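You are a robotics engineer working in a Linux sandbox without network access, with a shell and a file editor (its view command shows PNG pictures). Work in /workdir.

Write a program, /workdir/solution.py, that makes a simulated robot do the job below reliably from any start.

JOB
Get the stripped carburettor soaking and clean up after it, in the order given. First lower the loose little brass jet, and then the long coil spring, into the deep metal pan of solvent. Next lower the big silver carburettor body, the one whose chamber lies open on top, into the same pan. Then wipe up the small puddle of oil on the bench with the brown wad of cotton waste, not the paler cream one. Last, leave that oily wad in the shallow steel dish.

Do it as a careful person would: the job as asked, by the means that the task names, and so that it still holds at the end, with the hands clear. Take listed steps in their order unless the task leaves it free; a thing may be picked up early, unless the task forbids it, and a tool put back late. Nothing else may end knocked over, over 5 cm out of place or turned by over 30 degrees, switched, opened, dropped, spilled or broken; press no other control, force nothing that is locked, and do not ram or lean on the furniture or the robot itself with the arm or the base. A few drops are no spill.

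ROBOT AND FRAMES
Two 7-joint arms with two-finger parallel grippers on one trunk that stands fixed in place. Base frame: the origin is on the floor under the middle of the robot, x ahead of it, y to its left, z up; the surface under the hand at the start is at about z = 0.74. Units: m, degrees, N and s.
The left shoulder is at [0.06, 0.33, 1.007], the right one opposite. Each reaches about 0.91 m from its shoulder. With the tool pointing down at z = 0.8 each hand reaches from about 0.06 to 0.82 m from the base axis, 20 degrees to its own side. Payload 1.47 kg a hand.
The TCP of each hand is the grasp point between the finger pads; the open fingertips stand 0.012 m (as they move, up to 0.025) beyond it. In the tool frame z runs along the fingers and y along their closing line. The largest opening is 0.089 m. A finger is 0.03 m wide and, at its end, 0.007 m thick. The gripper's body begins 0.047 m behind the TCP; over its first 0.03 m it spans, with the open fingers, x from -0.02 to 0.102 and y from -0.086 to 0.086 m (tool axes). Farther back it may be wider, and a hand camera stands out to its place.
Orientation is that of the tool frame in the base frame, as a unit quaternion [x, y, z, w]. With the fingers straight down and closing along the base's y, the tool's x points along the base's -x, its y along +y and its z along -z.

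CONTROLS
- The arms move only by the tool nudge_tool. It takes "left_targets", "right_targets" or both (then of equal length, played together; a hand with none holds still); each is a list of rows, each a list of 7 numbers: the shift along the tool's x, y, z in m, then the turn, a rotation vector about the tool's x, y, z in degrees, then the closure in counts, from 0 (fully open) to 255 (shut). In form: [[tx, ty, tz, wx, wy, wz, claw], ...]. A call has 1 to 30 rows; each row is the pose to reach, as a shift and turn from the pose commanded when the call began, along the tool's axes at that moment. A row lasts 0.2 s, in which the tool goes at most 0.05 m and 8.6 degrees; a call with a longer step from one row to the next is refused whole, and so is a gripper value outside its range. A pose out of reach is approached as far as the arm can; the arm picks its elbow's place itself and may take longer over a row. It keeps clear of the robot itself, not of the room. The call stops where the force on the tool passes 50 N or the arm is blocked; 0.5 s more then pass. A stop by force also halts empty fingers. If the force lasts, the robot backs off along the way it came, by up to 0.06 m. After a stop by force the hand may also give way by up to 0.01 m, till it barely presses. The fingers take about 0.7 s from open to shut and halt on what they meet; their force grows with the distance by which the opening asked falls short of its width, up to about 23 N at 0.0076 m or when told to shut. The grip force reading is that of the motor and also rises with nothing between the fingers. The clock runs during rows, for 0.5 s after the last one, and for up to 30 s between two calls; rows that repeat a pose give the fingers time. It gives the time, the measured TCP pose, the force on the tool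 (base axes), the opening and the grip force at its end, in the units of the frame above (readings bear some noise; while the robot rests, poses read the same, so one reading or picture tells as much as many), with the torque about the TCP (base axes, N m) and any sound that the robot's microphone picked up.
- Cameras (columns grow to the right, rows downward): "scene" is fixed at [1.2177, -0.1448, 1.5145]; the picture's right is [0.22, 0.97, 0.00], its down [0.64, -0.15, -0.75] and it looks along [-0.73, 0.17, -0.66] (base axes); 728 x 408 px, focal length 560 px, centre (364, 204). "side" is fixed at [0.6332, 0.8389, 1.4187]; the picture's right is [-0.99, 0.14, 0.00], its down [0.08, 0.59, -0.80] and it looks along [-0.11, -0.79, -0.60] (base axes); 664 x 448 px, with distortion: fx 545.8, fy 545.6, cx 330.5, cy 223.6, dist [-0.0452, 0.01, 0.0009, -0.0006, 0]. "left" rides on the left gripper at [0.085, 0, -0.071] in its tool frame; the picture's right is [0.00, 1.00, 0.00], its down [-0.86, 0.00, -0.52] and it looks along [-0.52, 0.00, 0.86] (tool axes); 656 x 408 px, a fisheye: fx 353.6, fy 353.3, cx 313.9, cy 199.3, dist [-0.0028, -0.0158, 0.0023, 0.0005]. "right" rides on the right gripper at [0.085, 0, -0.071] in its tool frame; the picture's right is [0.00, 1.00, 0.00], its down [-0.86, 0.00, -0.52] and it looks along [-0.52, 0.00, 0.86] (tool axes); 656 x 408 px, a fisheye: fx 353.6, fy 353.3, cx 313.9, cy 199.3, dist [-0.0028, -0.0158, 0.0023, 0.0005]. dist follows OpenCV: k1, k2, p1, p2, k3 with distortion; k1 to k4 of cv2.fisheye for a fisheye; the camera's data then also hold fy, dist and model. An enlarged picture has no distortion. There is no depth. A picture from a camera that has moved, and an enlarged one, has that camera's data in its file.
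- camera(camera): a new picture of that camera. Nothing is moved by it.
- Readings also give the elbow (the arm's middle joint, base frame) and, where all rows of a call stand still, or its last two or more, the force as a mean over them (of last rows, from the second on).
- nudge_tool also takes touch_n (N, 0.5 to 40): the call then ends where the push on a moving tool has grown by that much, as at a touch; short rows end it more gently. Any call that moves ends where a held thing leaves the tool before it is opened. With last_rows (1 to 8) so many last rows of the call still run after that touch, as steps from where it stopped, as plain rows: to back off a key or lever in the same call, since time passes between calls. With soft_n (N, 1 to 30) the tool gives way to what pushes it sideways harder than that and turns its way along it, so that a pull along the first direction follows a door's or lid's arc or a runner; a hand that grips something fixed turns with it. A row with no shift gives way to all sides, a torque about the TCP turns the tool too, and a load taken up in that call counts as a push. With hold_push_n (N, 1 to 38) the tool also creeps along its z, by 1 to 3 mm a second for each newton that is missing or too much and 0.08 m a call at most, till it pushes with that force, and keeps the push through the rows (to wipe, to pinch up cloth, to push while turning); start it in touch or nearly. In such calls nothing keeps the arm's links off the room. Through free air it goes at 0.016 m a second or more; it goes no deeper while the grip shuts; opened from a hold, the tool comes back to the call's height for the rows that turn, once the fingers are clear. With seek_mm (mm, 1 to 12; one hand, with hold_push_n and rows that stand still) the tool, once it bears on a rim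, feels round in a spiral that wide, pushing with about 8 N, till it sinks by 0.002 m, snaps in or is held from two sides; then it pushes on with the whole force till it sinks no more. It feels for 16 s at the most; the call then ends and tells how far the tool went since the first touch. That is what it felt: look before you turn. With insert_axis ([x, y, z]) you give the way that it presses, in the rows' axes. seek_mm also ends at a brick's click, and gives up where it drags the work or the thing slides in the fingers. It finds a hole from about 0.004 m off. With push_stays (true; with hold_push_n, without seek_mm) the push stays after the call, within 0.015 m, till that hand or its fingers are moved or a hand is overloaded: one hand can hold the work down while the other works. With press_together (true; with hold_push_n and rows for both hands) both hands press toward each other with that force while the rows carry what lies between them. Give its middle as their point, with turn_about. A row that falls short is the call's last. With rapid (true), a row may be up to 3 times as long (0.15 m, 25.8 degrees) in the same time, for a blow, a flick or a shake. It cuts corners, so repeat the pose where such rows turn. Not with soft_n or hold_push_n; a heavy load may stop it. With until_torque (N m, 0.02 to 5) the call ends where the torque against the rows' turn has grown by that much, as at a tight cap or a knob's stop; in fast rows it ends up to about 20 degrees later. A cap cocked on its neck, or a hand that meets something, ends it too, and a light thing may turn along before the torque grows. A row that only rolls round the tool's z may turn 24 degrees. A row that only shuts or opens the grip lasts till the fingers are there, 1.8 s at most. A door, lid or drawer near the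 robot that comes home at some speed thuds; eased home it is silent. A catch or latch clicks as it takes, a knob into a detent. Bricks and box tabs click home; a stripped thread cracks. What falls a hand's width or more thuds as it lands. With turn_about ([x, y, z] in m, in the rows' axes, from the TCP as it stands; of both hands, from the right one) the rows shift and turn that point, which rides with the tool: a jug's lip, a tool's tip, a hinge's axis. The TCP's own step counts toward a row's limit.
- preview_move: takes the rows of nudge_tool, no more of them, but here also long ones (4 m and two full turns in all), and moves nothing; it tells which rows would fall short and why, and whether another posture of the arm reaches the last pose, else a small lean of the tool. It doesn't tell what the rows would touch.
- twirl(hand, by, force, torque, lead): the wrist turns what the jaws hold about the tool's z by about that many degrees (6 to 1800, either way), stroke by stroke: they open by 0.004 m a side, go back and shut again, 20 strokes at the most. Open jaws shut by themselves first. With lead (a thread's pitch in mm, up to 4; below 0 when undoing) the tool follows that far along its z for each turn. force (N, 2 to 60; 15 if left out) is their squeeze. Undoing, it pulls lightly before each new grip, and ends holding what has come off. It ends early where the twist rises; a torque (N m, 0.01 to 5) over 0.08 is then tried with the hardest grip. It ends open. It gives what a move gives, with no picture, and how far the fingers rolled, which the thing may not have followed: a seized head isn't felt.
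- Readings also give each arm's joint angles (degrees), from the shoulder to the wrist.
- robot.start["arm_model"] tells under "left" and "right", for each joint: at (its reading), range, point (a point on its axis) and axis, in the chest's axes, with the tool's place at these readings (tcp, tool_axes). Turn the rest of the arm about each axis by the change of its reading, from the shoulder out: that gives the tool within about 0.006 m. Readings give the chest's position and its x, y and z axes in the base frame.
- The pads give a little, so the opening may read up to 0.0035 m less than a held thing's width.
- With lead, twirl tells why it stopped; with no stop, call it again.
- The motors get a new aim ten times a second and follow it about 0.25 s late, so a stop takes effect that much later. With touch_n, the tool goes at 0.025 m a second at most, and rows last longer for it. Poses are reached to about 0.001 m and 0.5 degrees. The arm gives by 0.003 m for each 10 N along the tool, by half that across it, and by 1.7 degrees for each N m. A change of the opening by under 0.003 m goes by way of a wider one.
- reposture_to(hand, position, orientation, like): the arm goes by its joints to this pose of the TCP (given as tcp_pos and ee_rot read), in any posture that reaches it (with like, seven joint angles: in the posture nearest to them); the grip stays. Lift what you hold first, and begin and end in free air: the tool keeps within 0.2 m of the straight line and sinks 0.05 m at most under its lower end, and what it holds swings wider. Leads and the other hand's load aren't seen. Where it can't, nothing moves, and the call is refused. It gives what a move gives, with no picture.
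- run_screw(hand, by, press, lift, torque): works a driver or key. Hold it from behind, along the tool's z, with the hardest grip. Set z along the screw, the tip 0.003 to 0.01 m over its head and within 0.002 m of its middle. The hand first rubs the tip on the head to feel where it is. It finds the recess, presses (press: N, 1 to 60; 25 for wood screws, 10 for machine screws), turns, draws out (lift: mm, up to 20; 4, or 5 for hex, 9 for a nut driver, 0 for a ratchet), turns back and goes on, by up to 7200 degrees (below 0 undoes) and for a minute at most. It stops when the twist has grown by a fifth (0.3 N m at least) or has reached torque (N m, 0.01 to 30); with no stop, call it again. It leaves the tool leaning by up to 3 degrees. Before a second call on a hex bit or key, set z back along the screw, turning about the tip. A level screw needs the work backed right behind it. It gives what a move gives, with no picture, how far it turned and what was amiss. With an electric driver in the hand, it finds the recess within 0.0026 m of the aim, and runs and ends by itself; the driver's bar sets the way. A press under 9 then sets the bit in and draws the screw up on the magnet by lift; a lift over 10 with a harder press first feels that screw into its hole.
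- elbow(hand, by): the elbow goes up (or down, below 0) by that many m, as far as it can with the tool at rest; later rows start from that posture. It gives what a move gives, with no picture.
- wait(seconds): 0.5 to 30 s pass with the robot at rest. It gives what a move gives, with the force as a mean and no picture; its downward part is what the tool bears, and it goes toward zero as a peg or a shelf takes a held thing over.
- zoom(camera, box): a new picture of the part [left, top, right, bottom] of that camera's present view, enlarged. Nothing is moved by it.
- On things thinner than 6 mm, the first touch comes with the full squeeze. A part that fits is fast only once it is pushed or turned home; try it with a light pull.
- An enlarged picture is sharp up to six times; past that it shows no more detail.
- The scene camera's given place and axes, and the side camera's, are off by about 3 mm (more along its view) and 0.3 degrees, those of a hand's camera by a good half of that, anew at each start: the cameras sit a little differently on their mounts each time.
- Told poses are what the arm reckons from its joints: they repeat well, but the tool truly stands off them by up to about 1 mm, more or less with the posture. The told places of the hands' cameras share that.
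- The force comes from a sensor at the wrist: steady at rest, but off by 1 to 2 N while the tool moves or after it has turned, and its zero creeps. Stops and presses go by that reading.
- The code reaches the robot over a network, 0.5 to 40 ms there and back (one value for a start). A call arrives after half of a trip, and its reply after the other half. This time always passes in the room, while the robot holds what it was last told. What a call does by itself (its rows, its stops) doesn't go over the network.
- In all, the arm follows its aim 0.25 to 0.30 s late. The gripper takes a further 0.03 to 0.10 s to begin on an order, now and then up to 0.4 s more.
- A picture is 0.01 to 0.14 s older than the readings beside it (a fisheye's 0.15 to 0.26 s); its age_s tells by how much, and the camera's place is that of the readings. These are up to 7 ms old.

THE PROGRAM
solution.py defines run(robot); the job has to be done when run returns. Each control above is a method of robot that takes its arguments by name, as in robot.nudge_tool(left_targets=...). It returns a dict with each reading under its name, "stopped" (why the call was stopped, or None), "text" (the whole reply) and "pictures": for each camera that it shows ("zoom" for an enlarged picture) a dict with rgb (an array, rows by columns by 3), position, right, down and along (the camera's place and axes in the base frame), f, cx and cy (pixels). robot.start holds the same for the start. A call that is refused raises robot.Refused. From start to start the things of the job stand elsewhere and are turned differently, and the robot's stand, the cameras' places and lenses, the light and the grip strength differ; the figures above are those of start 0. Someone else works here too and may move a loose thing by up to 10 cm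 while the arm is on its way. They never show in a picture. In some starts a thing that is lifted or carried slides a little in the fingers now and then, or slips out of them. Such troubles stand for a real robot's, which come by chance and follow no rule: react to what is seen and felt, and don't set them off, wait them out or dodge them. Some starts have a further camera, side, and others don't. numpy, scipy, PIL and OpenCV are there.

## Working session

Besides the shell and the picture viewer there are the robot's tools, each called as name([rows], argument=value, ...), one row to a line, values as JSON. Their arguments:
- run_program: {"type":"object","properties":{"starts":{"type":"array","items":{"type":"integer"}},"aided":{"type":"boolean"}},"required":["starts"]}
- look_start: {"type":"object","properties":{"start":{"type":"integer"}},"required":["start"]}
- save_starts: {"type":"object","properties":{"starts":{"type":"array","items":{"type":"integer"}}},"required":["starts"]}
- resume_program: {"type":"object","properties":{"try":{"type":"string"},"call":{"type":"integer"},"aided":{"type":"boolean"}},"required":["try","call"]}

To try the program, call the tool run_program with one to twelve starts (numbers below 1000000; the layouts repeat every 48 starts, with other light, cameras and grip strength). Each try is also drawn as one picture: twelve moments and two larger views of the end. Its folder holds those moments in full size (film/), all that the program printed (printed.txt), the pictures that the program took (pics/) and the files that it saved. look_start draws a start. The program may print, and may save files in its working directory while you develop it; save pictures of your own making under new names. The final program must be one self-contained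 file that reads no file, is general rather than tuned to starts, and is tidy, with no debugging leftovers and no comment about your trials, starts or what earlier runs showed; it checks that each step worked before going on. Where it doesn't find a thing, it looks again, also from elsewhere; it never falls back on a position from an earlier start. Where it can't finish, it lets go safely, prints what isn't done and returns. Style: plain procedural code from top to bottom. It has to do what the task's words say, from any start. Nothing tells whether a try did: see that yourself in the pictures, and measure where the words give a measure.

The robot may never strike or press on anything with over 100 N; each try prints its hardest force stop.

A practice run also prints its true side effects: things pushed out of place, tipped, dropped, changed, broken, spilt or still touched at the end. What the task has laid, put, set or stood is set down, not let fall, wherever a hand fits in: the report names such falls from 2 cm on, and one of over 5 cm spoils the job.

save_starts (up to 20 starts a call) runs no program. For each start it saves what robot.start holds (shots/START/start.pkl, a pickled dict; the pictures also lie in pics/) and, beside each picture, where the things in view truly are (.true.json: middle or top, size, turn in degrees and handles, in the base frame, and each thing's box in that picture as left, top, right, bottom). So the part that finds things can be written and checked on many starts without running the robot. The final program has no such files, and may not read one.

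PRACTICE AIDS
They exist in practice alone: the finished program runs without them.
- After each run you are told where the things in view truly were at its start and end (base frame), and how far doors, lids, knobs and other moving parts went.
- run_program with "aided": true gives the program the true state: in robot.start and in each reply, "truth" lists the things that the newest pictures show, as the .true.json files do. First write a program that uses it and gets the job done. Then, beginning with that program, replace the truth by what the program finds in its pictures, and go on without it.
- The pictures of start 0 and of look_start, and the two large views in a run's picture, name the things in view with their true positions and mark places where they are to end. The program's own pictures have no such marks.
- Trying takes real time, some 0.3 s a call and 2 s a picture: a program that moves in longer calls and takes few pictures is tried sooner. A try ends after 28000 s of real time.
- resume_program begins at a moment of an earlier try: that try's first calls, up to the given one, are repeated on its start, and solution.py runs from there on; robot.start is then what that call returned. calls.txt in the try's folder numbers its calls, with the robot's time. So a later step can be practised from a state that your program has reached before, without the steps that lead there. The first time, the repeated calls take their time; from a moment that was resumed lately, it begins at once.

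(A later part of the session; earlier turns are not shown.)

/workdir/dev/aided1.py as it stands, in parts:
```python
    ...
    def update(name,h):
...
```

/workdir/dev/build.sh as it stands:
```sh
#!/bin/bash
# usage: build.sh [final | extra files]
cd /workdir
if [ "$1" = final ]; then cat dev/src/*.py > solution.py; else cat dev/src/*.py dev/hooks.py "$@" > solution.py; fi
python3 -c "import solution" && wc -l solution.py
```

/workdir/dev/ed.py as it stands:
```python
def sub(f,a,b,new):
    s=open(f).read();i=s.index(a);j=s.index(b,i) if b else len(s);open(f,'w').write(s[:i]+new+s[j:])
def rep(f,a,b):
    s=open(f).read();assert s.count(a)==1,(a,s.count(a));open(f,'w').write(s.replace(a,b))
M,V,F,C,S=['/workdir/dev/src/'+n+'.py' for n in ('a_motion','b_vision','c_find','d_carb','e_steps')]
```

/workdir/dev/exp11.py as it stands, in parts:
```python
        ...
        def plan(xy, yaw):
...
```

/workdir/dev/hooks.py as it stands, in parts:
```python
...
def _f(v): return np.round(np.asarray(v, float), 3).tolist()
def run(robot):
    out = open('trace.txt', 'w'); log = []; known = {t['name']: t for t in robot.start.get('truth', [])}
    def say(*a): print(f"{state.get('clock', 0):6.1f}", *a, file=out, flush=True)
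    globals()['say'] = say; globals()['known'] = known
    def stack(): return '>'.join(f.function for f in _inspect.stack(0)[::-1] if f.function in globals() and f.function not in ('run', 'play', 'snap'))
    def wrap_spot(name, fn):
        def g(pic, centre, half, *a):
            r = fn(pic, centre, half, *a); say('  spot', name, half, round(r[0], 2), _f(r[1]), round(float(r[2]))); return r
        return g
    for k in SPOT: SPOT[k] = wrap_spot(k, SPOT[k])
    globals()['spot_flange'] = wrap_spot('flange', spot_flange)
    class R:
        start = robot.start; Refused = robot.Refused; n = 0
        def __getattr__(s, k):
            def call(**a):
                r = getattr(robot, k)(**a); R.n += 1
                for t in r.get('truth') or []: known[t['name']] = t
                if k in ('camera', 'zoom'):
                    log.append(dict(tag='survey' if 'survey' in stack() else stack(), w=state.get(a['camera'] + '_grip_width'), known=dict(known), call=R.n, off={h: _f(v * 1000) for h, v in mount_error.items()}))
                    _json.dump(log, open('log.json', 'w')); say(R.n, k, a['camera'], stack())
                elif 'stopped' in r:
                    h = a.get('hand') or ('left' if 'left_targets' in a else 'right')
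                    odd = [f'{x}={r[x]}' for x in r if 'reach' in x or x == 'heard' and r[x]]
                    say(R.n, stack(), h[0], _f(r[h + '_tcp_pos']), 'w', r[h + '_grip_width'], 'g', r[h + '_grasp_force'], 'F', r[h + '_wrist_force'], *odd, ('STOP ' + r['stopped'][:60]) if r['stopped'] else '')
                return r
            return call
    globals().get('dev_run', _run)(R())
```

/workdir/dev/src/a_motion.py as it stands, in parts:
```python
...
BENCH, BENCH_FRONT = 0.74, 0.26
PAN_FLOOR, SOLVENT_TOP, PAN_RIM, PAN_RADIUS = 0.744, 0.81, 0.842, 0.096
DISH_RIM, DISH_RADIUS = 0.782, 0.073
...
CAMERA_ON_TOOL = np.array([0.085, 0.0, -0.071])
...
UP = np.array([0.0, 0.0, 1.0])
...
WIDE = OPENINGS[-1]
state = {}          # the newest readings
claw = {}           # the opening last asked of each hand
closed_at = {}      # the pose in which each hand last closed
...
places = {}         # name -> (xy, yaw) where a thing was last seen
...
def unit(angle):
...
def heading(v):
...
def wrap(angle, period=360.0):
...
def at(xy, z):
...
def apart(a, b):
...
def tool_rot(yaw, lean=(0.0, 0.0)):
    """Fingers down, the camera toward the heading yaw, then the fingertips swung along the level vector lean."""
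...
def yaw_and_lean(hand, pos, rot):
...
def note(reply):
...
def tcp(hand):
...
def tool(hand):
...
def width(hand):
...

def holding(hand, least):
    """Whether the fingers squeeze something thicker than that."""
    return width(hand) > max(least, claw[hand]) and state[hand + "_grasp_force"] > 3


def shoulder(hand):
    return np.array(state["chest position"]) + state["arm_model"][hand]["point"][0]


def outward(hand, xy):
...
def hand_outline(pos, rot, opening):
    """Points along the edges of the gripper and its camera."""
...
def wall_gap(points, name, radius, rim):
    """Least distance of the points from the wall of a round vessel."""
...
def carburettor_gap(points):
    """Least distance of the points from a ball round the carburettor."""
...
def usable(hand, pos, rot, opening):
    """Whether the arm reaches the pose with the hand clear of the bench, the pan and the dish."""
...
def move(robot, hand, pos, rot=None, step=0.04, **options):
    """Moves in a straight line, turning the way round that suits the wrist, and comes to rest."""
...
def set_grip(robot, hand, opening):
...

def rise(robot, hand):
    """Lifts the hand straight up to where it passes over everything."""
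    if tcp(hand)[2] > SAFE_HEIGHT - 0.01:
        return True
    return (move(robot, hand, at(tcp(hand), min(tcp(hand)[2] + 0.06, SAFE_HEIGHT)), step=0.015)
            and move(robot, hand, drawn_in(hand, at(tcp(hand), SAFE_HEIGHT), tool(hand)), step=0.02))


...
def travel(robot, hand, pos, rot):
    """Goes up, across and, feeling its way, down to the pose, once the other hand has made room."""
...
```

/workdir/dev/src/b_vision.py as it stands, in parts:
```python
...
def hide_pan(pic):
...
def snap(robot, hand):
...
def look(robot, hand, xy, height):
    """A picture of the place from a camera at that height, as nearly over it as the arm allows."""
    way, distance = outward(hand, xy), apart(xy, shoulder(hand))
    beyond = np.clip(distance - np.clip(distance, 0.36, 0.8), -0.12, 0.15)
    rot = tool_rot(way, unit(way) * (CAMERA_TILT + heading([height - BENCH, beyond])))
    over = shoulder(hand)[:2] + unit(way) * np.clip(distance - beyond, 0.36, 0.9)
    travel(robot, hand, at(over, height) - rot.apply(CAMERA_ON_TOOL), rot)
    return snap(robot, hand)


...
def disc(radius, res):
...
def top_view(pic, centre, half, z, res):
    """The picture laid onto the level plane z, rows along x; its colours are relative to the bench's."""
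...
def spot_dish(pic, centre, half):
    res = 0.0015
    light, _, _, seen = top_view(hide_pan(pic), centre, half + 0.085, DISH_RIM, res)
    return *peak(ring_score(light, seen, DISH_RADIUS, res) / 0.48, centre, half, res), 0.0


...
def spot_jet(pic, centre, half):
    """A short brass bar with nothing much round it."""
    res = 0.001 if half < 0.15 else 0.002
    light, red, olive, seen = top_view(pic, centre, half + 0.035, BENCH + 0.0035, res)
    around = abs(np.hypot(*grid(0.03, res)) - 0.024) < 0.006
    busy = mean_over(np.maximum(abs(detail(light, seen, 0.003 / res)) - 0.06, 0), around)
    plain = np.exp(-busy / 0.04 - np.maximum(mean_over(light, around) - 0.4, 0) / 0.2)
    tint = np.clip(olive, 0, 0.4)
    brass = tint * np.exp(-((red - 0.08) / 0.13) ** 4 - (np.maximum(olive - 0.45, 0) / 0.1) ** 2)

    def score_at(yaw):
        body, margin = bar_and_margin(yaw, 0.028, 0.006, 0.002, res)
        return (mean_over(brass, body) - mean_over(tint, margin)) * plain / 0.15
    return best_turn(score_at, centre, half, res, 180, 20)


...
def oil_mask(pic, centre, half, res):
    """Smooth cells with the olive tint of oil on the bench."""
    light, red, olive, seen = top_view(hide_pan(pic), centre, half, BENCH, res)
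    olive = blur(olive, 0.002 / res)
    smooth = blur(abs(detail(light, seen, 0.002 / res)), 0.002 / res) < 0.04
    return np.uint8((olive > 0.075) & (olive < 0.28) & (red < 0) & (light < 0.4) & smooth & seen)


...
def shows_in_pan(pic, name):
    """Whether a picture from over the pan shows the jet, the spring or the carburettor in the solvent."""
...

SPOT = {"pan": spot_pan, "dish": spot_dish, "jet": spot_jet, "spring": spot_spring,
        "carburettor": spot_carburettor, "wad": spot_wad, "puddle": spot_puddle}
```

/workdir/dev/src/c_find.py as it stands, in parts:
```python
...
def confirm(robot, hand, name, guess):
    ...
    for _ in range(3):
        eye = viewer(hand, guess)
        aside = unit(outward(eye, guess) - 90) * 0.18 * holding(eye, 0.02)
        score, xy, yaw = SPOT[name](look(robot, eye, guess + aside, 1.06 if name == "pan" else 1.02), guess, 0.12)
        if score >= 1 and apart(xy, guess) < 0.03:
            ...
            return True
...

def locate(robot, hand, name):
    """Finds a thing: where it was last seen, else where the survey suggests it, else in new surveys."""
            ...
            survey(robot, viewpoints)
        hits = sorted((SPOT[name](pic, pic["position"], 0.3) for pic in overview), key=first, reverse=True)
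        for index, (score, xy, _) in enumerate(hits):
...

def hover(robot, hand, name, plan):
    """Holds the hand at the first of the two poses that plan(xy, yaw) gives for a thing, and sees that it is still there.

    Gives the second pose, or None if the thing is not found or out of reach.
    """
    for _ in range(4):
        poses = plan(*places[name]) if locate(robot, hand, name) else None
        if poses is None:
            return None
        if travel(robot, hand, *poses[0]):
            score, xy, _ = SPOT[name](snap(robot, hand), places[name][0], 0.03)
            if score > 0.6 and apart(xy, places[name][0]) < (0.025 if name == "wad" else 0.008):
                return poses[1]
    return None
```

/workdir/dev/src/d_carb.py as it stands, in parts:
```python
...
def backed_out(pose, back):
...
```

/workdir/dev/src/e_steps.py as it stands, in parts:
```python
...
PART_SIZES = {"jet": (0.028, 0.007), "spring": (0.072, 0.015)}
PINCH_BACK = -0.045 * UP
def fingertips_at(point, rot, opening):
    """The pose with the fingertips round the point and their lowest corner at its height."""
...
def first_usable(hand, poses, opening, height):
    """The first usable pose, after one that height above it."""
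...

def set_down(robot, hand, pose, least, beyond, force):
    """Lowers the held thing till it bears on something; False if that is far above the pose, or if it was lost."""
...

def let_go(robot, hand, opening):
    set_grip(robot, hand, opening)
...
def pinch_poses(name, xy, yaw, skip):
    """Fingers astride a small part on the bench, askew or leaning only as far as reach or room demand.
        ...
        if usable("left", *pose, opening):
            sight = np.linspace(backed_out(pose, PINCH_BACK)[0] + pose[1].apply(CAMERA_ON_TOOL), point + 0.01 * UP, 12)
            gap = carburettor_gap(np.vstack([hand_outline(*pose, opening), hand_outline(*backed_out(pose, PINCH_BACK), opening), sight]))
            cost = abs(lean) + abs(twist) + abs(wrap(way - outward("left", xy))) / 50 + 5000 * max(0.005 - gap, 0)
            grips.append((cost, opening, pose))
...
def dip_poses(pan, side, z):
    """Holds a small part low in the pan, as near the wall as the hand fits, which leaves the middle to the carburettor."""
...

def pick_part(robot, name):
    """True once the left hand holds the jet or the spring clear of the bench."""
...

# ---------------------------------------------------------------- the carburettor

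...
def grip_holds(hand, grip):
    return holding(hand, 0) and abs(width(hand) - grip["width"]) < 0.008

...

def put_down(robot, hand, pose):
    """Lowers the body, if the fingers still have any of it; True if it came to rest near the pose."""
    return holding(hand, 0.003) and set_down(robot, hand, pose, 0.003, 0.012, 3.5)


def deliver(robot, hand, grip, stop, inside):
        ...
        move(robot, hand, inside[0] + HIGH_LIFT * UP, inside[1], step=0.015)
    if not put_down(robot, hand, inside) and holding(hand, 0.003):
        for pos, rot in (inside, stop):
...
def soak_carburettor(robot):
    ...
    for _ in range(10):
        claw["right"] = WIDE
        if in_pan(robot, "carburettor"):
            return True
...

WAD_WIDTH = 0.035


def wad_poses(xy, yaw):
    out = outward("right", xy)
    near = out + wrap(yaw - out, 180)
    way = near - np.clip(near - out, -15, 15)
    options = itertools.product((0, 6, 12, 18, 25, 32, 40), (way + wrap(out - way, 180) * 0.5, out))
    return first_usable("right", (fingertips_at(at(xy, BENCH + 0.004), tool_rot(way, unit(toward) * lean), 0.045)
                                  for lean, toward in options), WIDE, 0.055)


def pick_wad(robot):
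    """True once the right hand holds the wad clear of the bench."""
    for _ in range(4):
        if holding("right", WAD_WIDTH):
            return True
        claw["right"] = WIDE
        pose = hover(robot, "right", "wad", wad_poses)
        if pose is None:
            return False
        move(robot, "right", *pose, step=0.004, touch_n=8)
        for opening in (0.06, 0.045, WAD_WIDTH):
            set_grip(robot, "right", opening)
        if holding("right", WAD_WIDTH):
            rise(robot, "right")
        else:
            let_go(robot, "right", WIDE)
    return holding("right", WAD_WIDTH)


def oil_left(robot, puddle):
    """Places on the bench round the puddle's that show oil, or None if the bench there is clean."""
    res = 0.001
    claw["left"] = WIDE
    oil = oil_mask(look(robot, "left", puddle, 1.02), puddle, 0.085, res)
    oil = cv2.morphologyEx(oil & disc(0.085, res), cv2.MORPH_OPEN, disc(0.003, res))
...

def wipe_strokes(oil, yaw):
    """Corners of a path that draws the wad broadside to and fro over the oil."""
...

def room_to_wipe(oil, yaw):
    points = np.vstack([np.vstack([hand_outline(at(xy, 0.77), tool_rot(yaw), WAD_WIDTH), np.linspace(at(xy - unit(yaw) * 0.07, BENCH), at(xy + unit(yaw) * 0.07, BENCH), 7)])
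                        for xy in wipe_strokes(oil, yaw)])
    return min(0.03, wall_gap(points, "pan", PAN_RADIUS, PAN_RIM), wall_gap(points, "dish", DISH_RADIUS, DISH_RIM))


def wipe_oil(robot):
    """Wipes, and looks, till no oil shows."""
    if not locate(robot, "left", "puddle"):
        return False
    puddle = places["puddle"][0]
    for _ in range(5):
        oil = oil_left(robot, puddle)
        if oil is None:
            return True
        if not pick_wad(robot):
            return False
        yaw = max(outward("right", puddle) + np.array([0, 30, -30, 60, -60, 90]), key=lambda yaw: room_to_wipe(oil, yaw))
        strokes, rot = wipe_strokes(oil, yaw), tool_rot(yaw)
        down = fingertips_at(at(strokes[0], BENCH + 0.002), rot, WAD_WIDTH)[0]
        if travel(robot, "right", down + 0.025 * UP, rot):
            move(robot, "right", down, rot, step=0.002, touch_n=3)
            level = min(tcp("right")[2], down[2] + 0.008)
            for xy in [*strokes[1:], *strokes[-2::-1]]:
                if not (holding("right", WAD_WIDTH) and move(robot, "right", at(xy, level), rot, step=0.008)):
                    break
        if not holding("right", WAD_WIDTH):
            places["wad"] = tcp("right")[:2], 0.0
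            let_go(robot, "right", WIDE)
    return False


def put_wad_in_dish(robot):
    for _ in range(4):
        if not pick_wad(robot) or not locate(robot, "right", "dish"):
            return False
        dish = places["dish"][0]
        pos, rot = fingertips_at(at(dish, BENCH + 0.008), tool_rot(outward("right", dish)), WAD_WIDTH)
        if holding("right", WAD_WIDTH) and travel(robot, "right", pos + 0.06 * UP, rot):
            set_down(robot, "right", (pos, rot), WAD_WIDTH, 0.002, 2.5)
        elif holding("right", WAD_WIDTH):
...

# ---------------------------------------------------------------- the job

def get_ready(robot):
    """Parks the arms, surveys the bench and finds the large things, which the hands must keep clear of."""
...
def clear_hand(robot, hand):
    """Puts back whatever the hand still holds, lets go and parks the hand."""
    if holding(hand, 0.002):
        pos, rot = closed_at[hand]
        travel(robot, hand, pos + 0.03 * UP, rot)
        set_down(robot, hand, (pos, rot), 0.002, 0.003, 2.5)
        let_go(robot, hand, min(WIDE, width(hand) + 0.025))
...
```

```bash
cd /workdir && cp -r dev/src dev/src_v27 && cat > /tmp/e.py <<'E'
exec(open('/workdir/dev/ed.py').read())
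sub(M,"def holding","def shoulder",'''def holding(hand, least=0.002):
    """Whether the fingers squeeze something thicker than that."""
    return width(hand) > least and state[hand + "_grasp_force"] > 1.2


''')
rep(V,'''    travel(robot, hand, at(over, height) - rot.apply(CAMERA_ON_TOOL), rot)
''','''    rise(robot, hand)
    if not holding(hand):
        claw[hand] = WIDE
    travel(robot, hand, at(over, height) - rot.apply(CAMERA_ON_TOOL), rot)
''')
rep(V,"np.exp(-busy / 0.04 - ","np.exp(-(busy / 0.04) ** 2 - ")
rep(V,"top_view(hide_pan(pic), centre, half + 0.085, DISH_RIM, res)","top_view(pic, centre, half + 0.085, DISH_RIM, res)")
rep(V,"top_view(hide_pan(pic), centre, half, BENCH, res)","top_view(pic, centre, half, BENCH, res)")
sub(V,"SPOT = {","",'''def spot(name, pic, centre, half):
    """Searches for the named thing; for low things, only outside the pan."""
    finders = {"pan": spot_pan, "dish": spot_dish, "jet": spot_jet, "spring": spot_spring,
               "carburettor": spot_carburettor, "wad": spot_wad, "puddle": spot_puddle}
    return finders[name](pic if name in ("pan", "carburettor") else hide_pan(pic), centre, half)


''')
rep(F,'SPOT[name](look(','spot(name, look(')
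rep(F,'SPOT[name](pic,','spot(name, pic,')
sub(F,"def hover","",'''def hover(robot, hand, name, plan):
    """Holds the hand at the first of the two poses that plan(xy, yaw) gives for a thing, and sees that it is still there.

    Gives the second pose, or None if the thing is lost or out of reach or the hand was stopped.
    """
    unmoved = False
    for _ in range(4):
        place, poses = places[name][0], plan(*places[name])
        if poses is None or not travel(robot, hand, *poses[0]):
            return None
        score, xy, _ = spot(name, snap(robot, hand), place, 0.03)
        if unmoved or (score > 0.6 and apart(xy, place) < (0.025 if name == "wad" else 0.008)):
            return poses[1]
        if not locate(robot, hand, name):
            return None
        unmoved = apart(places[name][0], place) < 0.003
    return None


''')
sub(S,"def set_down","def let_go",'''def set_down(robot, hand, pose, beyond, force):
    """Lowers the held thing till it bears on something; False if that is far above the pose, or if it was lost."""
    pos, rot = pose
    if not holding(hand):
        return False
    if tcp(hand)[2] < pos[2] + 0.02 or move(robot, hand, pos + 0.014 * UP, rot, step=0.005, touch_n=force + 2):
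        move(robot, hand, pos - beyond * UP, rot, step=0.002, touch_n=force)
    return holding(hand) and tcp(hand)[2] < pos[2] + 0.035


''')
rep(S,'''            sight = np.linspace(backed_out(pose, PINCH_BACK)[0] + pose[1].apply(CAMERA_ON_TOOL), point + 0.01 * UP, 12)
            gap = carburettor_gap(np.vstack([hand_outline(*pose, opening), hand_outline(*backed_out(pose, PINCH_BACK), opening), sight]))
''','''            gap = min(carburettor_gap(hand_outline(*other, opening)) for other in (pose, backed_out(pose, PINCH_BACK)))
''')
sub(S,"def pick_part","# ---------------------------------------------------------------- the carburettor",'''def pick_part(robot, name, skip):
    """True once the left hand holds the jet or the spring just clear of the bench."""
    length, girth = PART_SIZES[name]
    pose = hover(robot, "left", name, lambda xy, yaw: pinch_poses(name, xy, yaw, skip))
    if pose is None:
        return False
    opening = claw["left"]
    move(robot, "left", pose[0] - 0.003 * UP, pose[1], step=0.002, touch_n=2)
    if tcp("left")[2] < pose[0][2] + 0.004:
        move(robot, "left", tcp("left") + 0.001 * UP)
        set_grip(robot, "left", 0)
        if girth / 3 < width("left") < min(length + 0.004, opening - 0.008):
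            move(robot, "left", tcp("left") + 0.025 * UP, step=0.008)
            return holding("left")
        set_grip(robot, "left", opening)
    move(robot, "left", *backed_out(pose, PINCH_BACK), step=0.01)
    return False


def bring_to_pan(robot):
    """Carries the held part low over the bench toward the pan, as far as the way is free."""
    pan, rot, stop = places["pan"][0], tool("left"), tcp("left")
    for pos in np.linspace(stop, at(pan, stop[2]), 30):
        if apart(pos, pan) < 0.19 or not usable("left", pos, rot, 0.03) or carburettor_gap(hand_outline(pos, rot, 0.03)) < 0.02:
            break
        stop = pos
    move(robot, "left", stop, rot, step=0.015)


def in_pan(robot, name):
    return locate(robot, "left", "pan") and shows_in_pan(snap(robot, "left"), name)


def soak_part(robot, name, side, z):
    """Lowers the jet or the spring into the pan, at that side of it and to that height."""
    misses, over_pan = 0, False
    for _ in range(10):
        if not holding("left"):
            if not locate(robot, "left", name):
                return over_pan
            if not pick_part(robot, name, misses // 2 * 3):
                misses += 1
                continue
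            bring_to_pan(robot)
        pose = holding("left") and hover(robot, "left", "pan", lambda pan, _: dip_poses(pan, side, z))
        if pose and set_down(robot, "left", pose, 0.003, 2):
            let_go(robot, "left", min(WIDE, width("left") + 0.013))
        if not holding("left"):
            places[name] = tcp("left")[:2], 0.0
            misses, over_pan = 0, apart(tcp("left"), places["pan"][0]) < PAN_RADIUS
            if over_pan and in_pan(robot, name):
                return True
    return False


''')
rep(S,"holding(hand, 0) and abs","holding(hand) and abs")
rep(S,'''def put_down(robot, hand, pose):
    """Lowers the body, if the fingers still have any of it; True if it came to rest near the pose."""
    return holding(hand, 0.003) and set_down(robot, hand, pose, 0.003, 0.012, 3.5)
''','''def put_down(robot, hand, pose):
    return set_down(robot, hand, pose, 0.012, 3.5)
''')
rep(S,"and holding(hand, 0.003):","and holding(hand):")
rep(S,'''        claw["right"] = WIDE
        if in_pan(robot, "carburettor"):''','''        if in_pan(robot, "carburettor"):''')
sub(S,"def wad_poses","def wipe_strokes",'''def wad_poses(xy, yaw):
    """Fingers down to the bench on both long sides of the wad, leaning as little as the reach allows, least of all sideways."""
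    out = outward("right", xy)
    way = out + wrap(yaw - out, 180)
    way -= np.clip(way - out, -25, 25)
    leans = sorted(itertools.product(range(-40, 41, 4), range(-24, 25, 4)), key=lambda lean: abs(lean[0]) + 3 * abs(lean[1]))
    rots = (tool_rot(way, unit(way) * ahead + unit(way + 90) * aside) for ahead, aside in leans)
    return first_usable("right", (fingertips_at(at(xy, BENCH + 0.001), rot, 0.045) for rot in rots), WIDE, 0.055)


def pick_wad(robot):
    """True once the right hand holds the wad clear of the bench, in a light grip that does not squeeze it out."""
    for _ in range(5):
        if holding("right") or not locate(robot, "right", "wad"):
            break
        pose = hover(robot, "right", "wad", wad_poses)
        if pose:
            move(robot, "right", *pose, step=0.004, touch_n=8)
            for opening in (0.06, 0.045, WAD_WIDTH):
                set_grip(robot, "right", opening)
            rise(robot, "right")
    return holding("right")


def oil_left(robot, puddle):
    """Places on the bench round the puddle's that show oil, or None if the bench there is clean."""
    res = 0.001
    oil = oil_mask(hide_pan(look(robot, "left", puddle, 1.02)), puddle, 0.085, res)
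    oil = cv2.morphologyEx(oil & disc(0.085, res), cv2.MORPH_OPEN, disc(0.003, res))
    return puddle + (np.argwhere(oil) - len(oil) // 2) * res if oil.sum() * res ** 2 > 1.5e-4 else None


''')
sub(S,"def room_to_wipe","# ---------------------------------------------------------------- the job",'''def room_to_wipe(oil, yaw):
    """How near the hand or the wad would come to the pan or the dish, if nearer than is comfortable."""
    wad = np.linspace(at(unit(yaw) * -0.07, BENCH), at(unit(yaw) * 0.07, BENCH), 7)
    outline = np.vstack([hand_outline(0.77 * UP, tool_rot(yaw), WAD_WIDTH), wad])
    points = np.vstack([outline + at(xy, 0) for xy in wipe_strokes(oil, yaw)])
    return min(0.03, wall_gap(points, "pan", PAN_RADIUS, PAN_RIM), wall_gap(points, "dish", DISH_RADIUS, DISH_RIM))


def wipe(robot, oil):
    """Draws the held wad over the oil and back again; False if it was lost."""
    yaws = outward("right", oil.mean(0)) + np.array([0, 30, -30, 60, -60, 90])
    yaw = max(yaws, key=lambda yaw: room_to_wipe(oil, yaw))
    strokes, rot = wipe_strokes(oil, yaw), tool_rot(yaw)
    down = fingertips_at(at(strokes[0], BENCH + 0.002), rot, WAD_WIDTH)[0]
    if travel(robot, "right", down + 0.035 * UP, rot):
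        move(robot, "right", down, rot, step=0.002, touch_n=3)
        level = min(tcp("right")[2], down[2] + 0.008)
        for xy in [*strokes[1:], *strokes[-2::-1]]:
            if not (holding("right") and move(robot, "right", at(xy, level), rot, step=0.008)):
                break
        rise(robot, "right")
    places["wad"] = tcp("right")[:2], 0.0
    return holding("right")


def wipe_oil(robot):
    """Wipes, and looks with the wad out of the way, till no oil shows."""
    if not locate(robot, "left", "puddle"):
        return False
    puddle = places["puddle"][0]
    oil = oil_left(robot, puddle)
    for _ in range(6):
        if oil is None or not pick_wad(robot):
            break
        if wipe(robot, oil):
            oil = oil_left(robot, puddle)
    return oil is None


def put_wad_in_dish(robot):
    for _ in range(5):
        if not pick_wad(robot) or not locate(robot, "right", "dish"):
            return False
        dish = places["dish"][0]
        pos, rot = fingertips_at(at(dish, BENCH + 0.008), tool_rot(outward("right", dish)), WAD_WIDTH)
        if holding("right") and travel(robot, "right", pos + 0.07 * UP, rot):
            set_down(robot, "right", (pos, rot), 0.002, 2.5)
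            let_go(robot, "right", WIDE)
        places["wad"] = tcp("right")[:2], 0.0
        if not holding("right") and locate(robot, "right", "wad") and locate(robot, "right", "dish"):
            if apart(places["wad"][0], places["dish"][0]) < 0.025:
                return True
    return False


''')
rep(S,"if holding(hand, 0.002):","if holding(hand):")
rep(S,"set_down(robot, hand, (pos, rot), 0.002, 0.003, 2.5)","set_down(robot, hand, (pos, rot), 0.003, 2.5)")
rep('/workdir/dev/hooks.py',"""    for k in SPOT: SPOT[k] = wrap_spot(k, SPOT[k])
""","""    for k in ('pan', 'dish', 'jet', 'spring', 'carburettor', 'wad', 'puddle'): globals()['spot_' + k] = wrap_spot(k, globals()['spot_' + k])
""")
E
python3 /tmp/e.py && grep -n "SPOT\|holding(" dev/src/*.py | grep -v 'holding("\(left\|right\)")\|holding(hand)'; cat > dev/exp12.py <<'E'


# dev only: put the jet and the spring in awkward places and pick them up again
def dev_run(robot):
    note(robot.start); claw.update(left=WIDE, right=WIDE)
    assert get_ready(robot)
    locate(robot, 'left', 'puddle'); pud = places['puddle'][0]; pan = places['pan'][0]; carb = places['carburettor'][0]; dish = places['dish'][0]
    spots = [(pud, 20), (pud + [-0.035, 0], 90), (pan + unit(-150) * 0.125, -60), (pan + unit(-110) * 0.125, 70), (pan + unit(170) * 0.118, 0),
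             (carb + unit(-140) * 0.085, 0), (dish + unit(60) * 0.095, 150), (pud + [-0.13, 0.02], 0)]
    for name, key in (('jet', 'main jet'), ('spring', 'slide spring')):
        for xy, yaw in [(None, None)] + spots[:8 if name == 'jet' else 7]:
            if xy is not None:
                if name == 'spring' and xy is not pud: xy = xy + unit(heading(xy - min((pan, carb, dish), key=lambda c: apart(c, xy)))) * 0.02
                poses = pinch_poses(name, xy, yaw, 0); claw['left'] = 0
                if poses is None: print(name, _f(xy), 'cannot place'); continue
                travel(robot, 'left', *poses[0]); set_down(robot, 'left', poses[1], 0.003, 2); set_grip(robot, 'left', width('left') + 0.013)
                move(robot, 'left', *poses[0], step=0.01); places[name] = xy, 0
            t0 = state['clock']; ok = False
            for k in range(5):
                if not locate(robot, 'left', name): print('not found'); return
                c = known[key]['centre']
                if pick_part(robot, name, k // 2 * 3): ok = True; break
            print(name, c[:2], 'pan', round(apart(c, pan), 3), 'carb', round(apart(c, carb), 3), 'dish', round(apart(c, dish), 3), ok, k, round(state['clock'] - t0), width('left'))
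            if not ok: return
        soak_part(robot, name, *(('jet', 0, PAN_FLOOR) if name == 'jet' else ('spring', 90, 0.778))[1:])
E
dev/build.sh dev/exp12.py
```

```text
dev/src/a_motion.py:99:def holding(hand, least=0.002):
dev/src/b_vision.py:48:    if holding(hand, 0.02):
dev/src/c_find.py:21:        aside = unit(outward(eye, guess) - 90) * 0.18 * holding(eye, 0.02)
1254 solution.py
```

run_program(starts=[0,55,9], aided=true)

```text
start 0: the program ran to its end; ended at 804 s after 382 calls; force stops 0; side effects: none; picture: runs/031_start0/film.png
truly, at the start (base frame, m): main jet middle [0.396, -0.06, 0.743], turned -90.0 degrees; wash pan middle [0.545, 0.303, 0.791], turned -48.0 degrees; slide spring middle [0.303, 0.259, 0.748], turned -94.0 degrees; stripped carburettor middle [0.77, 0.259, 0.785], turned -62.0 degrees; oily cotton waste middle [0.717, -0.134, 0.756]; steel parts dish middle [0.331, -0.306, 0.761], turned 141.0 degrees; choke knob middle [0.727, 0.243, 0.793], slid to 0.0 (shut 0.0, open 0.013)
truly, at the end (base frame, m): main jet middle [0.598, 0.3, 0.747], turned -91.0 degrees; wash pan middle [0.545, 0.304, 0.791], turned -48.0 degrees; slide spring middle [0.548, 0.351, 0.805], turned -4.0 degrees; stripped carburettor middle [0.77, 0.259, 0.785], turned -62.0 degrees; oily cotton waste middle [0.717, -0.134, 0.756]; steel parts dish middle [0.327, -0.307, 0.761], turned 145.0 degrees; choke knob middle [0.727, 0.243, 0.793], slid to 0.0 (shut 0.0, open 0.013); pilot jet middle [0.774, 0.253, 0.823], turned -62.0 degrees; idle screw middle [0.767, 0.214, 0.819], turned to 180.0 degrees (shut 0.0, open 540.0); throttle lever middle [0.753, 0.222, 0.787], turned to -0.0 degrees (shut 0.0, open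 75.0); pebble middle [0.562, 0.547, 0.742], turned -40.0 degrees; big screwdriver middle [0.656, -0.361, 0.753], turned 33.0 degrees; sweet wrapper middle [0.583, 0.559, 0.74], its own corners [[0.561, 0.556, 0.74], [0.599, 0.545, 0.74], [0.605, 0.562, 0.74], [0.567, 0.574, 0.74]], 100% lying open; fallen leaf middle [0.305, 0.642, 0.742], turned -125.0 degrees
truly, parts that move: choke knob slides from 0 (shut) to 13 (open) mm: 0 at the start, 0 to 0 on the way, 0 at the end; idle screw turns from 0 (shut) to 540 (open) degrees: 180 at the start, 180 to 180 on the way, 180 at the end; throttle lever turns from 0 (shut) to 75 (open) degrees: -0 at the start, -0 to -0 on the way, -0 at the end
jet [0.396, -0.06] pan 0.393 carb 0.486 dish 0.254 True 0 20 0.0068
jet [0.532, -0.08] pan 0.384 carb 0.408 dish 0.303 True 0 23 0.0071
jet [0.497, -0.079] pan 0.386 carb 0.428 dish 0.282 True 0 22 0.0071
jet [0.434, 0.239] pan 0.129 carb 0.335 dish 0.555 True 0 33 0.0071
jet [0.5, 0.165] pan 0.146 carb 0.282 dish 0.5 True 0 24 0.0082
jet [0.43, 0.324] cannot place
jet [0.712, 0.194] pan 0.199 carb 0.081 dish 0.629 True 1 47 0.0085
jet [0.377, -0.225] pan 0.555 carb 0.617 dish 0.093 True 0 59 0.0082
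jet [0.401, -0.06] pan 0.391 carb 0.482 dish 0.256 True 0 22 0.0082
spring [0.303, 0.259] pan 0.247 carb 0.466 dish 0.565 True 0 25 0.0153
spring [0.532, -0.079] pan 0.383 carb 0.407 dish 0.304 True 0 23 0.0153
spring [0.509, -0.062] pan 0.367 carb 0.408 dish 0.302 True 0 23 0.0153
spring [0.43, 0.232] pan 0.136 carb 0.339 dish 0.547 True 0 35 0.0153
spring [0.495, 0.165] pan 0.148 carb 0.287 dish 0.499 True 0 39 0.0153
spring [0.41, 0.328] pan 0.138 carb 0.366 dish 0.639 True 0 32 0.0153
spring [0.688, 0.184] pan 0.186 carb 0.106 dish 0.607 True 0 20 0.0153
spring [0.388, -0.201] pan 0.529 carb 0.592 dish 0.12 True 0 22 0.0153

start 55: the program ran to its end; ended at 349 s after 176 calls; force stops 0; side effects: none; picture: runs/031_start55/film.png
truly, at the start (base frame, m): main jet middle [0.396, -0.01, 0.743], turned -90.0 degrees; wash pan middle [0.677, 0.377, 0.791], turned 61.0 degrees; slide spring middle [0.35, 0.204, 0.748], turned 90.0 degrees; stripped carburettor middle [0.892, 0.249, 0.785], turned 113.0 degrees; oily cotton waste middle [0.717, -0.084, 0.756]; steel parts dish middle [0.356, -0.169, 0.761], turned 92.0 degrees
truly, at the end (base frame, m): main jet middle [0.85, 0.209, 0.743], turned -160.0 degrees; wash pan middle [0.677, 0.377, 0.791], turned 61.0 degrees; slide spring middle [0.35, 0.204, 0.748], turned 90.0 degrees; stripped carburettor middle [0.892, 0.249, 0.785], turned 113.0 degrees; oily cotton waste middle [0.717, -0.084, 0.756]; steel parts dish middle [0.356, -0.169, 0.761], turned 92.0 degrees; pilot jet middle [0.89, 0.256, 0.823], turned 113.0 degrees; idle screw middle [0.9, 0.294, 0.819], turned to 180.0 degrees (shut 0.0, open 540.0); throttle lever middle [0.913, 0.286, 0.787], turned to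 -0.0 degrees (shut 0.0, open 75.0); choke knob middle [0.937, 0.262, 0.793], slid to 0.0 (shut 0.0, open 0.013); bowl screw middle [0.904, 0.029, 0.743], turned -19.0 degrees; bowl screw middle [0.909, 0.005, 0.743], turned -69.0 degrees; plunger nut middle [0.878, -0.014, 0.746], turned -125.0 degrees; printed wrapper middle [0.942, 0.013, 0.74], its own corners [[0.788, 0.039, 0.746], [0.911, -0.141, 0.74], [1.096, -0.013, 0.744], [0.973, 0.166, 0.747]], 100% lying open; throttle slide middle [1.022, 0.062, 0.758], turned -108.0 degrees; bowl screw middle [0.86, -0.039, 0.743], turned 72.0 degrees
truly, parts that move: idle screw turns from 0 (shut) to 540 (open) degrees: 180 at the start, 180 to 180 on the way, 180 at the end; throttle lever turns from 0 (shut) to 75 (open) degrees: -0 at the start, -0 to -0 on the way, -0 at the end; choke knob slides from 0 (shut) to 13 (open) mm: 0 at the start, 0 to 0 on the way, 0 at the end
jet [0.396, -0.01] pan 0.479 carb 0.57 dish 0.164 True 0 20 0.0068
jet [0.297, -0.026] pan 0.554 carb 0.665 dish 0.153 True 0 27 0.0073
jet [0.498, -0.032] pan 0.447 carb 0.495 dish 0.199 True 0 23 0.0079
jet [0.547, 0.336] pan 0.137 carb 0.36 dish 0.54 True 0 21 0.0073
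jet [0.626, 0.225] pan 0.161 carb 0.275 dish 0.479 True 1 51 0.0044
jet [0.561, 0.398] cannot place
not found

start 9: the program ran to its end; ended at 176 s after 93 calls; force stops 0; side effects: none; picture: runs/031_start9/film.png
truly, at the start (base frame, m): main jet middle [0.346, -0.06, 0.743], turned -90.0 degrees; wash pan middle [0.603, 0.304, 0.791], turned 32.0 degrees; slide spring middle [0.465, 0.051, 0.748], turned -4.0 degrees; stripped carburettor middle [0.606, 0.081, 0.785], turned 134.0 degrees; oily cotton waste middle [0.667, -0.134, 0.756]; steel parts dish middle [0.31, -0.188, 0.761], turned 175.0 degrees; idle screw middle [0.597, 0.125, 0.819], turned to 180.0 degrees (shut 0.0, open 540.0); throttle lever middle [0.613, 0.122, 0.787], turned to -0.0 degrees (shut 0.0, open 75.0); choke knob middle [0.643, 0.108, 0.793], slid to 0.0 (shut 0.0, open 0.013)
truly, at the end (base frame, m): main jet middle [0.502, 0.236, 0.743], turned 111.0 degrees; wash pan middle [0.603, 0.304, 0.791], turned 32.0 degrees; slide spring middle [0.465, 0.051, 0.748], turned -4.0 degrees; stripped carburettor middle [0.606, 0.081, 0.785], turned 134.0 degrees; oily cotton waste middle [0.667, -0.134, 0.756]; steel parts dish middle [0.31, -0.188, 0.761], turned 175.0 degrees; idle screw middle [0.597, 0.125, 0.819], turned to 180.0 degrees (shut 0.0, open 540.0); pilot jet middle [0.601, 0.086, 0.823], turned 134.0 degrees; throttle lever middle [0.613, 0.122, 0.787], turned to -0.0 degrees (shut 0.0, open 75.0); choke knob middle [0.643, 0.108, 0.793], slid to 0.0 (shut 0.0, open 0.013); big screwdriver middle [0.607, -0.361, 0.753], turned 33.0 degrees; pebble middle [0.512, 0.547, 0.742], turned -40.0 degrees; sweet wrapper middle [0.533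, 0.559, 0.74], its own corners [[0.511, 0.556, 0.74], [0.549, 0.545, 0.74], [0.555, 0.562, 0.74], [0.516, 0.574, 0.74]], 100% lying open
truly, parts that move: idle screw turns from 0 (shut) to 540 (open) degrees: 180 at the start, 180 to 180 on the way, 180 at the end; throttle lever turns from 0 (shut) to 75 (open) degrees: -0 at the start, -0 to -0 on the way, -0 at the end; choke knob slides from 0 (shut) to 13 (open) mm: 0 at the start, 0 to 0 on the way, 0 at the end
jet [0.346, -0.06] pan 0.444 carb 0.301 dish 0.133 True 0 20 0.0073
jet [0.481, -0.08] pan 0.403 carb 0.213 dish 0.204 True 0 23 0.0073
jet [0.445, -0.081] pan 0.416 carb 0.237 dish 0.174 True 0 22 0.0073
jet [0.502, 0.236] pan 0.119 carb 0.177 dish 0.466 False 4 10 0.0889
```

```bash
cd /workdir && cat > dev/exp13.py <<'E'


# dev only: leave the wad off-centre in the dish and let the real code put it right
def dev_run(robot):
    note(robot.start); claw.update(left=WIDE, right=WIDE)
    assert get_ready(robot)
    for dist, ang in ((0.035, 0), (0.035, 90), (0.055, 180), (0.055, -90), (0.075, 45), (0.1, 60)):
        if not pick_wad(robot): print('no pick'); return
        dish = places['dish'][0]; out = outward('right', dish)
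        pos, rot = fingertips_at(at(dish + unit(out + ang) * dist, BENCH + 0.008), tool_rot(out), WAD_WIDTH)
        travel(robot, 'right', pos + 0.07 * UP, rot); set_down(robot, 'right', (pos, rot), 0.002, 2.5); let_go(robot, 'right', 0.07)
        places['wad'] = pos[:2], 0
        locate(robot, 'right', 'wad'); ok = locate(robot, 'right', 'dish')
        rel = lambda: _f(np.array(known['oily cotton waste']['centre']) - known['steel parts dish']['centre'])
        a = rel(); seen = _f(places['wad'][0] - places['dish'][0]); t0 = state['clock']
        print(dist, ang, a, 'seen', seen, ok, put_wad_in_dish(robot), rel(), round(state['clock'] - t0), known['steel parts dish']['centre'])
E
dev/build.sh dev/exp13.py
```

```text
1245 solution.py
```

run_program(starts=[1], aided=true)

```text
start 1: the program ran to its end; ended at 91 s after 66 calls; force stops 0; side effects: none; picture: runs/032_start1/film.png
truly, at the start (base frame, m): main jet middle [0.396, -0.01, 0.743], turned -90.0 degrees; wash pan middle [0.609, 0.39, 0.791], turned -37.0 degrees; slide spring middle [0.371, 0.254, 0.748], turned 46.0 degrees; stripped carburettor middle [0.532, 0.123, 0.785], turned 53.0 degrees; oily cotton waste middle [0.717, -0.084, 0.756]; steel parts dish middle [0.366, -0.214, 0.761], turned 142.0 degrees; choke knob middle [0.565, 0.091, 0.793], slid to 0.0 (shut 0.0, open 0.013); idle screw middle [0.574, 0.139, 0.819], turned to 180.0 degrees (shut 0.0, open 540.0); throttle lever middle [0.574, 0.123, 0.787], turned to -0.0 degrees (shut 0.0, open 75.0)
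truly, at the end (base frame, m): main jet middle [0.396, -0.01, 0.743], turned -90.0 degrees; wash pan middle [0.609, 0.39, 0.791], turned -37.0 degrees; slide spring middle [0.371, 0.254, 0.748], turned 46.0 degrees; stripped carburettor middle [0.532, 0.123, 0.785], turned 53.0 degrees; oily cotton waste middle [0.387, -0.211, 0.781]; steel parts dish middle [0.366, -0.214, 0.761], turned 142.0 degrees; pebble middle [0.562, 0.597, 0.742], turned -40.0 degrees; fallen leaf middle [0.305, 0.692, 0.742], turned -125.0 degrees; sweet wrapper middle [0.583, 0.609, 0.74], its own corners [[0.561, 0.606, 0.74], [0.599, 0.595, 0.74], [0.605, 0.612, 0.74], [0.566, 0.624, 0.74]], 100% lying open; big screwdriver middle [0.657, -0.311, 0.753], turned 33.0 degrees; fallen leaf middle [0.37, 0.78, 0.742], turned 153.0 degrees; choke knob middle [0.565, 0.091, 0.793], slid to 0.0 (shut 0.0, open 0.013); pilot jet middle [0.537, 0.129, 0.823], turned 53.0 degrees; throttle lever middle [0.574, 0.123, 0.787], turned to -0.0 degrees (shut 0.0, open 75.0); idle screw middle [0.574, 0.139, 0.819], turned to 180.0 degrees (shut 0.0, open 540.0)
truly, parts that move: choke knob slides from 0 (shut) to 13 (open) mm: 0 at the start, 0 to 0 on the way, 0 at the end; idle screw turns from 0 (shut) to 540 (open) degrees: 180 at the start, 180 to 180 on the way, 180 at the end; throttle lever turns from 0 (shut) to 75 (open) degrees: -0 at the start, -0 to -0 on the way, -0 at the end
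0.035 0 [0.021, 0.003, 0.02] seen [0.033, 0.007] True False [0.021, 0.003, 0.02] 7 [0.366, -0.214, 0.761]
no pick
```

```bash
cd /workdir && python3 - <<'E'
import re,glob,numpy as np
for f in sorted(glob.glob('runs/02[578]_*/trace.txt')):
    L=open(f).read().split('\n')
    if not any('put_wad_in_dish>let_go' in l for l in L): continue
    g=lambda k:[re.search(r'spot \w+ \S+ (\S+) (\[.*?\])',l).groups() for l in L if f'spot {k} 0.12' in l]
    w,d=g('wad')[-1],g('dish')[-1]
    print(f[5:16],w[0],'dish',g('dish')[-2][0],d[0],(1000*(np.array(eval(w[1]))-eval(d[1]))).round(),end=' ; ')
E
```

```text
025_start0/ 2.78 dish 1.37 1.36 [-1. -9.] ; 025_start1/ 2.05 dish 1.47 1.33 [ 9. -2.] ; 025_start10 2.04 dish 1.41 1.39 [ 6. -7.] ; 025_start11 1.75 dish 1.32 1.4 [  9. -10.] ; 025_start12 2.59 dish 1.43 1.35 [ 4. -4.] ; 025_start2/ 2.89 dish 1.53 1.46 [-1. -5.] ; 025_start3/ 2.29 dish 1.39 1.47 [17. -4.] ; 025_start4/ 2.81 dish 1.64 1.46 [ 1. -7.] ; 025_start6/ 2.51 dish 1.47 1.46 [8. 3.] ; 025_start7/ 2.4 dish 1.5 1.46 [5. 1.] ; 025_start8/ 2.32 dish 1.51 1.48 [10. -2.] ; 025_start9/ 2.4 dish 1.52 1.47 [ 3. -2.] ; 027_start13 2.1 dish 1.3 1.43 [2. 6.] ; 027_start15 1.82 dish 1.29 1.45 [ 14. -12.] ; 027_start16 2.29 dish 1.4 1.5 [5. 8.] ; 027_start17 2.0 dish 1.28 1.45 [ 5. -2.] ; 027_start18 2.89 dish 1.37 1.47 [-3. -5.] ; 027_start19 2.09 dish 1.33 1.47 [11. -1.] ; 027_start53 1.84 dish 1.29 1.38 [13. -3.] ; 027_start62 2.56 dish 1.46 1.51 [ 0. -3.] ; 028_start48 2.52 dish 1.37 1.41 [-4.  2.] ; 028_start49 2.58 dish 1.54 1.42 [ 9. -2.] ; 028_start51 2.13 dish 1.34 1.43 [11. -1.] ; 
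```

```bash
cd /workdir && cat > /tmp/e.py <<'E'
exec(open('/workdir/dev/ed.py').read())
rep(S,"WAD_WIDTH = 0.035\n","WAD_WIDTH = 0.035\n")
sub(S,"def wad_poses","def oil_left",'''def wad_poses(xy, yaw):
    """Fingers right down both long sides of the wad, as upright and as near its middle as reach and room allow."""
    out = outward("right", xy)
    way = out + wrap(yaw - out, 180)
    way -= np.clip(way - out, -25, 25)
    on_dish = "dish" in places and apart(xy, places["dish"][0]) < DISH_RADIUS
    grips = itertools.product(range(-40, 41, 4), range(-24, 25, 4), (0, 0.015, -0.015, 0.03, -0.03, 0.045, -0.045))
    grips = sorted(grips, key=lambda grip: abs(grip[0]) * (1 + 3 * on_dish) + 3 * abs(grip[1]) + 1500 * abs(grip[2]))
    poses = (fingertips_at(at(xy + unit(way) * shift, BENCH + (0.014 if on_dish else 0.001)),
                           tool_rot(way, unit(way) * ahead + unit(way + 90) * aside), 0.045) for ahead, aside, shift in grips)
    return first_usable("right", poses, WIDE, 0.06)


def pick_wad(robot):
    """True once the right hand holds the wad clear of the bench, in a light grip that does not squeeze it out."""
    for attempt in range(5):
        if holding("right") or not locate(robot, "right", "wad"):
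            break
        pose = hover(robot, "right", "wad", wad_poses)
        if pose:
            move(robot, "right", *pose, step=0.004, touch_n=8)
            for opening in (0.06, 0.045, WAD_WIDTH):
                set_grip(robot, "right", opening)
            if state["right_grasp_force"] < 6.5 - 1.5 * attempt:
                set_grip(robot, "right", WIDE)
            rise(robot, "right")
    return holding("right")


''')
rep(S,'''        rise(robot, "right")
    places["wad"] = tcp("right")[:2], 0.0
    return holding("right")
''','''        rise(robot, "right")
    if not holding("right"):
        places["wad"] = tcp("right")[:2], 0.0
    return holding("right")
''')
sub(S,"def put_wad_in_dish","# ---------------------------------------------------------------- the job",'''def put_wad_in_dish(robot):
    for _ in range(5):
        if not pick_wad(robot) or not locate(robot, "right", "dish"):
            return False
        dish, way = places["dish"][0], outward("right", places["dish"][0])
        ahead = unit(yaw_and_lean("right", *closed_at["right"])[0]) @ (places["wad"][0] - closed_at["right"][0][:2])
        pos, rot = fingertips_at(at(dish - unit(way) * np.clip(ahead, -0.025, 0.025), BENCH + 0.008), tool_rot(way), WAD_WIDTH)
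        if holding("right") and travel(robot, "right", pos + 0.07 * UP, rot):
            set_down(robot, "right", (pos, rot), 0.002, 2.5)
            let_go(robot, "right", WIDE if abs(ahead) < 0.012 else 0.075)
        if not holding("right"):
            places["wad"] = tcp("right")[:2], 0.0
            if locate(robot, "right", "wad") and locate(robot, "right", "dish") and apart(places["wad"][0], places["dish"][0]) < 0.03:
                return True
    return False


''')
E
python3 /tmp/e.py && dev/build.sh dev/exp13.py
```

```text
1252 solution.py
```

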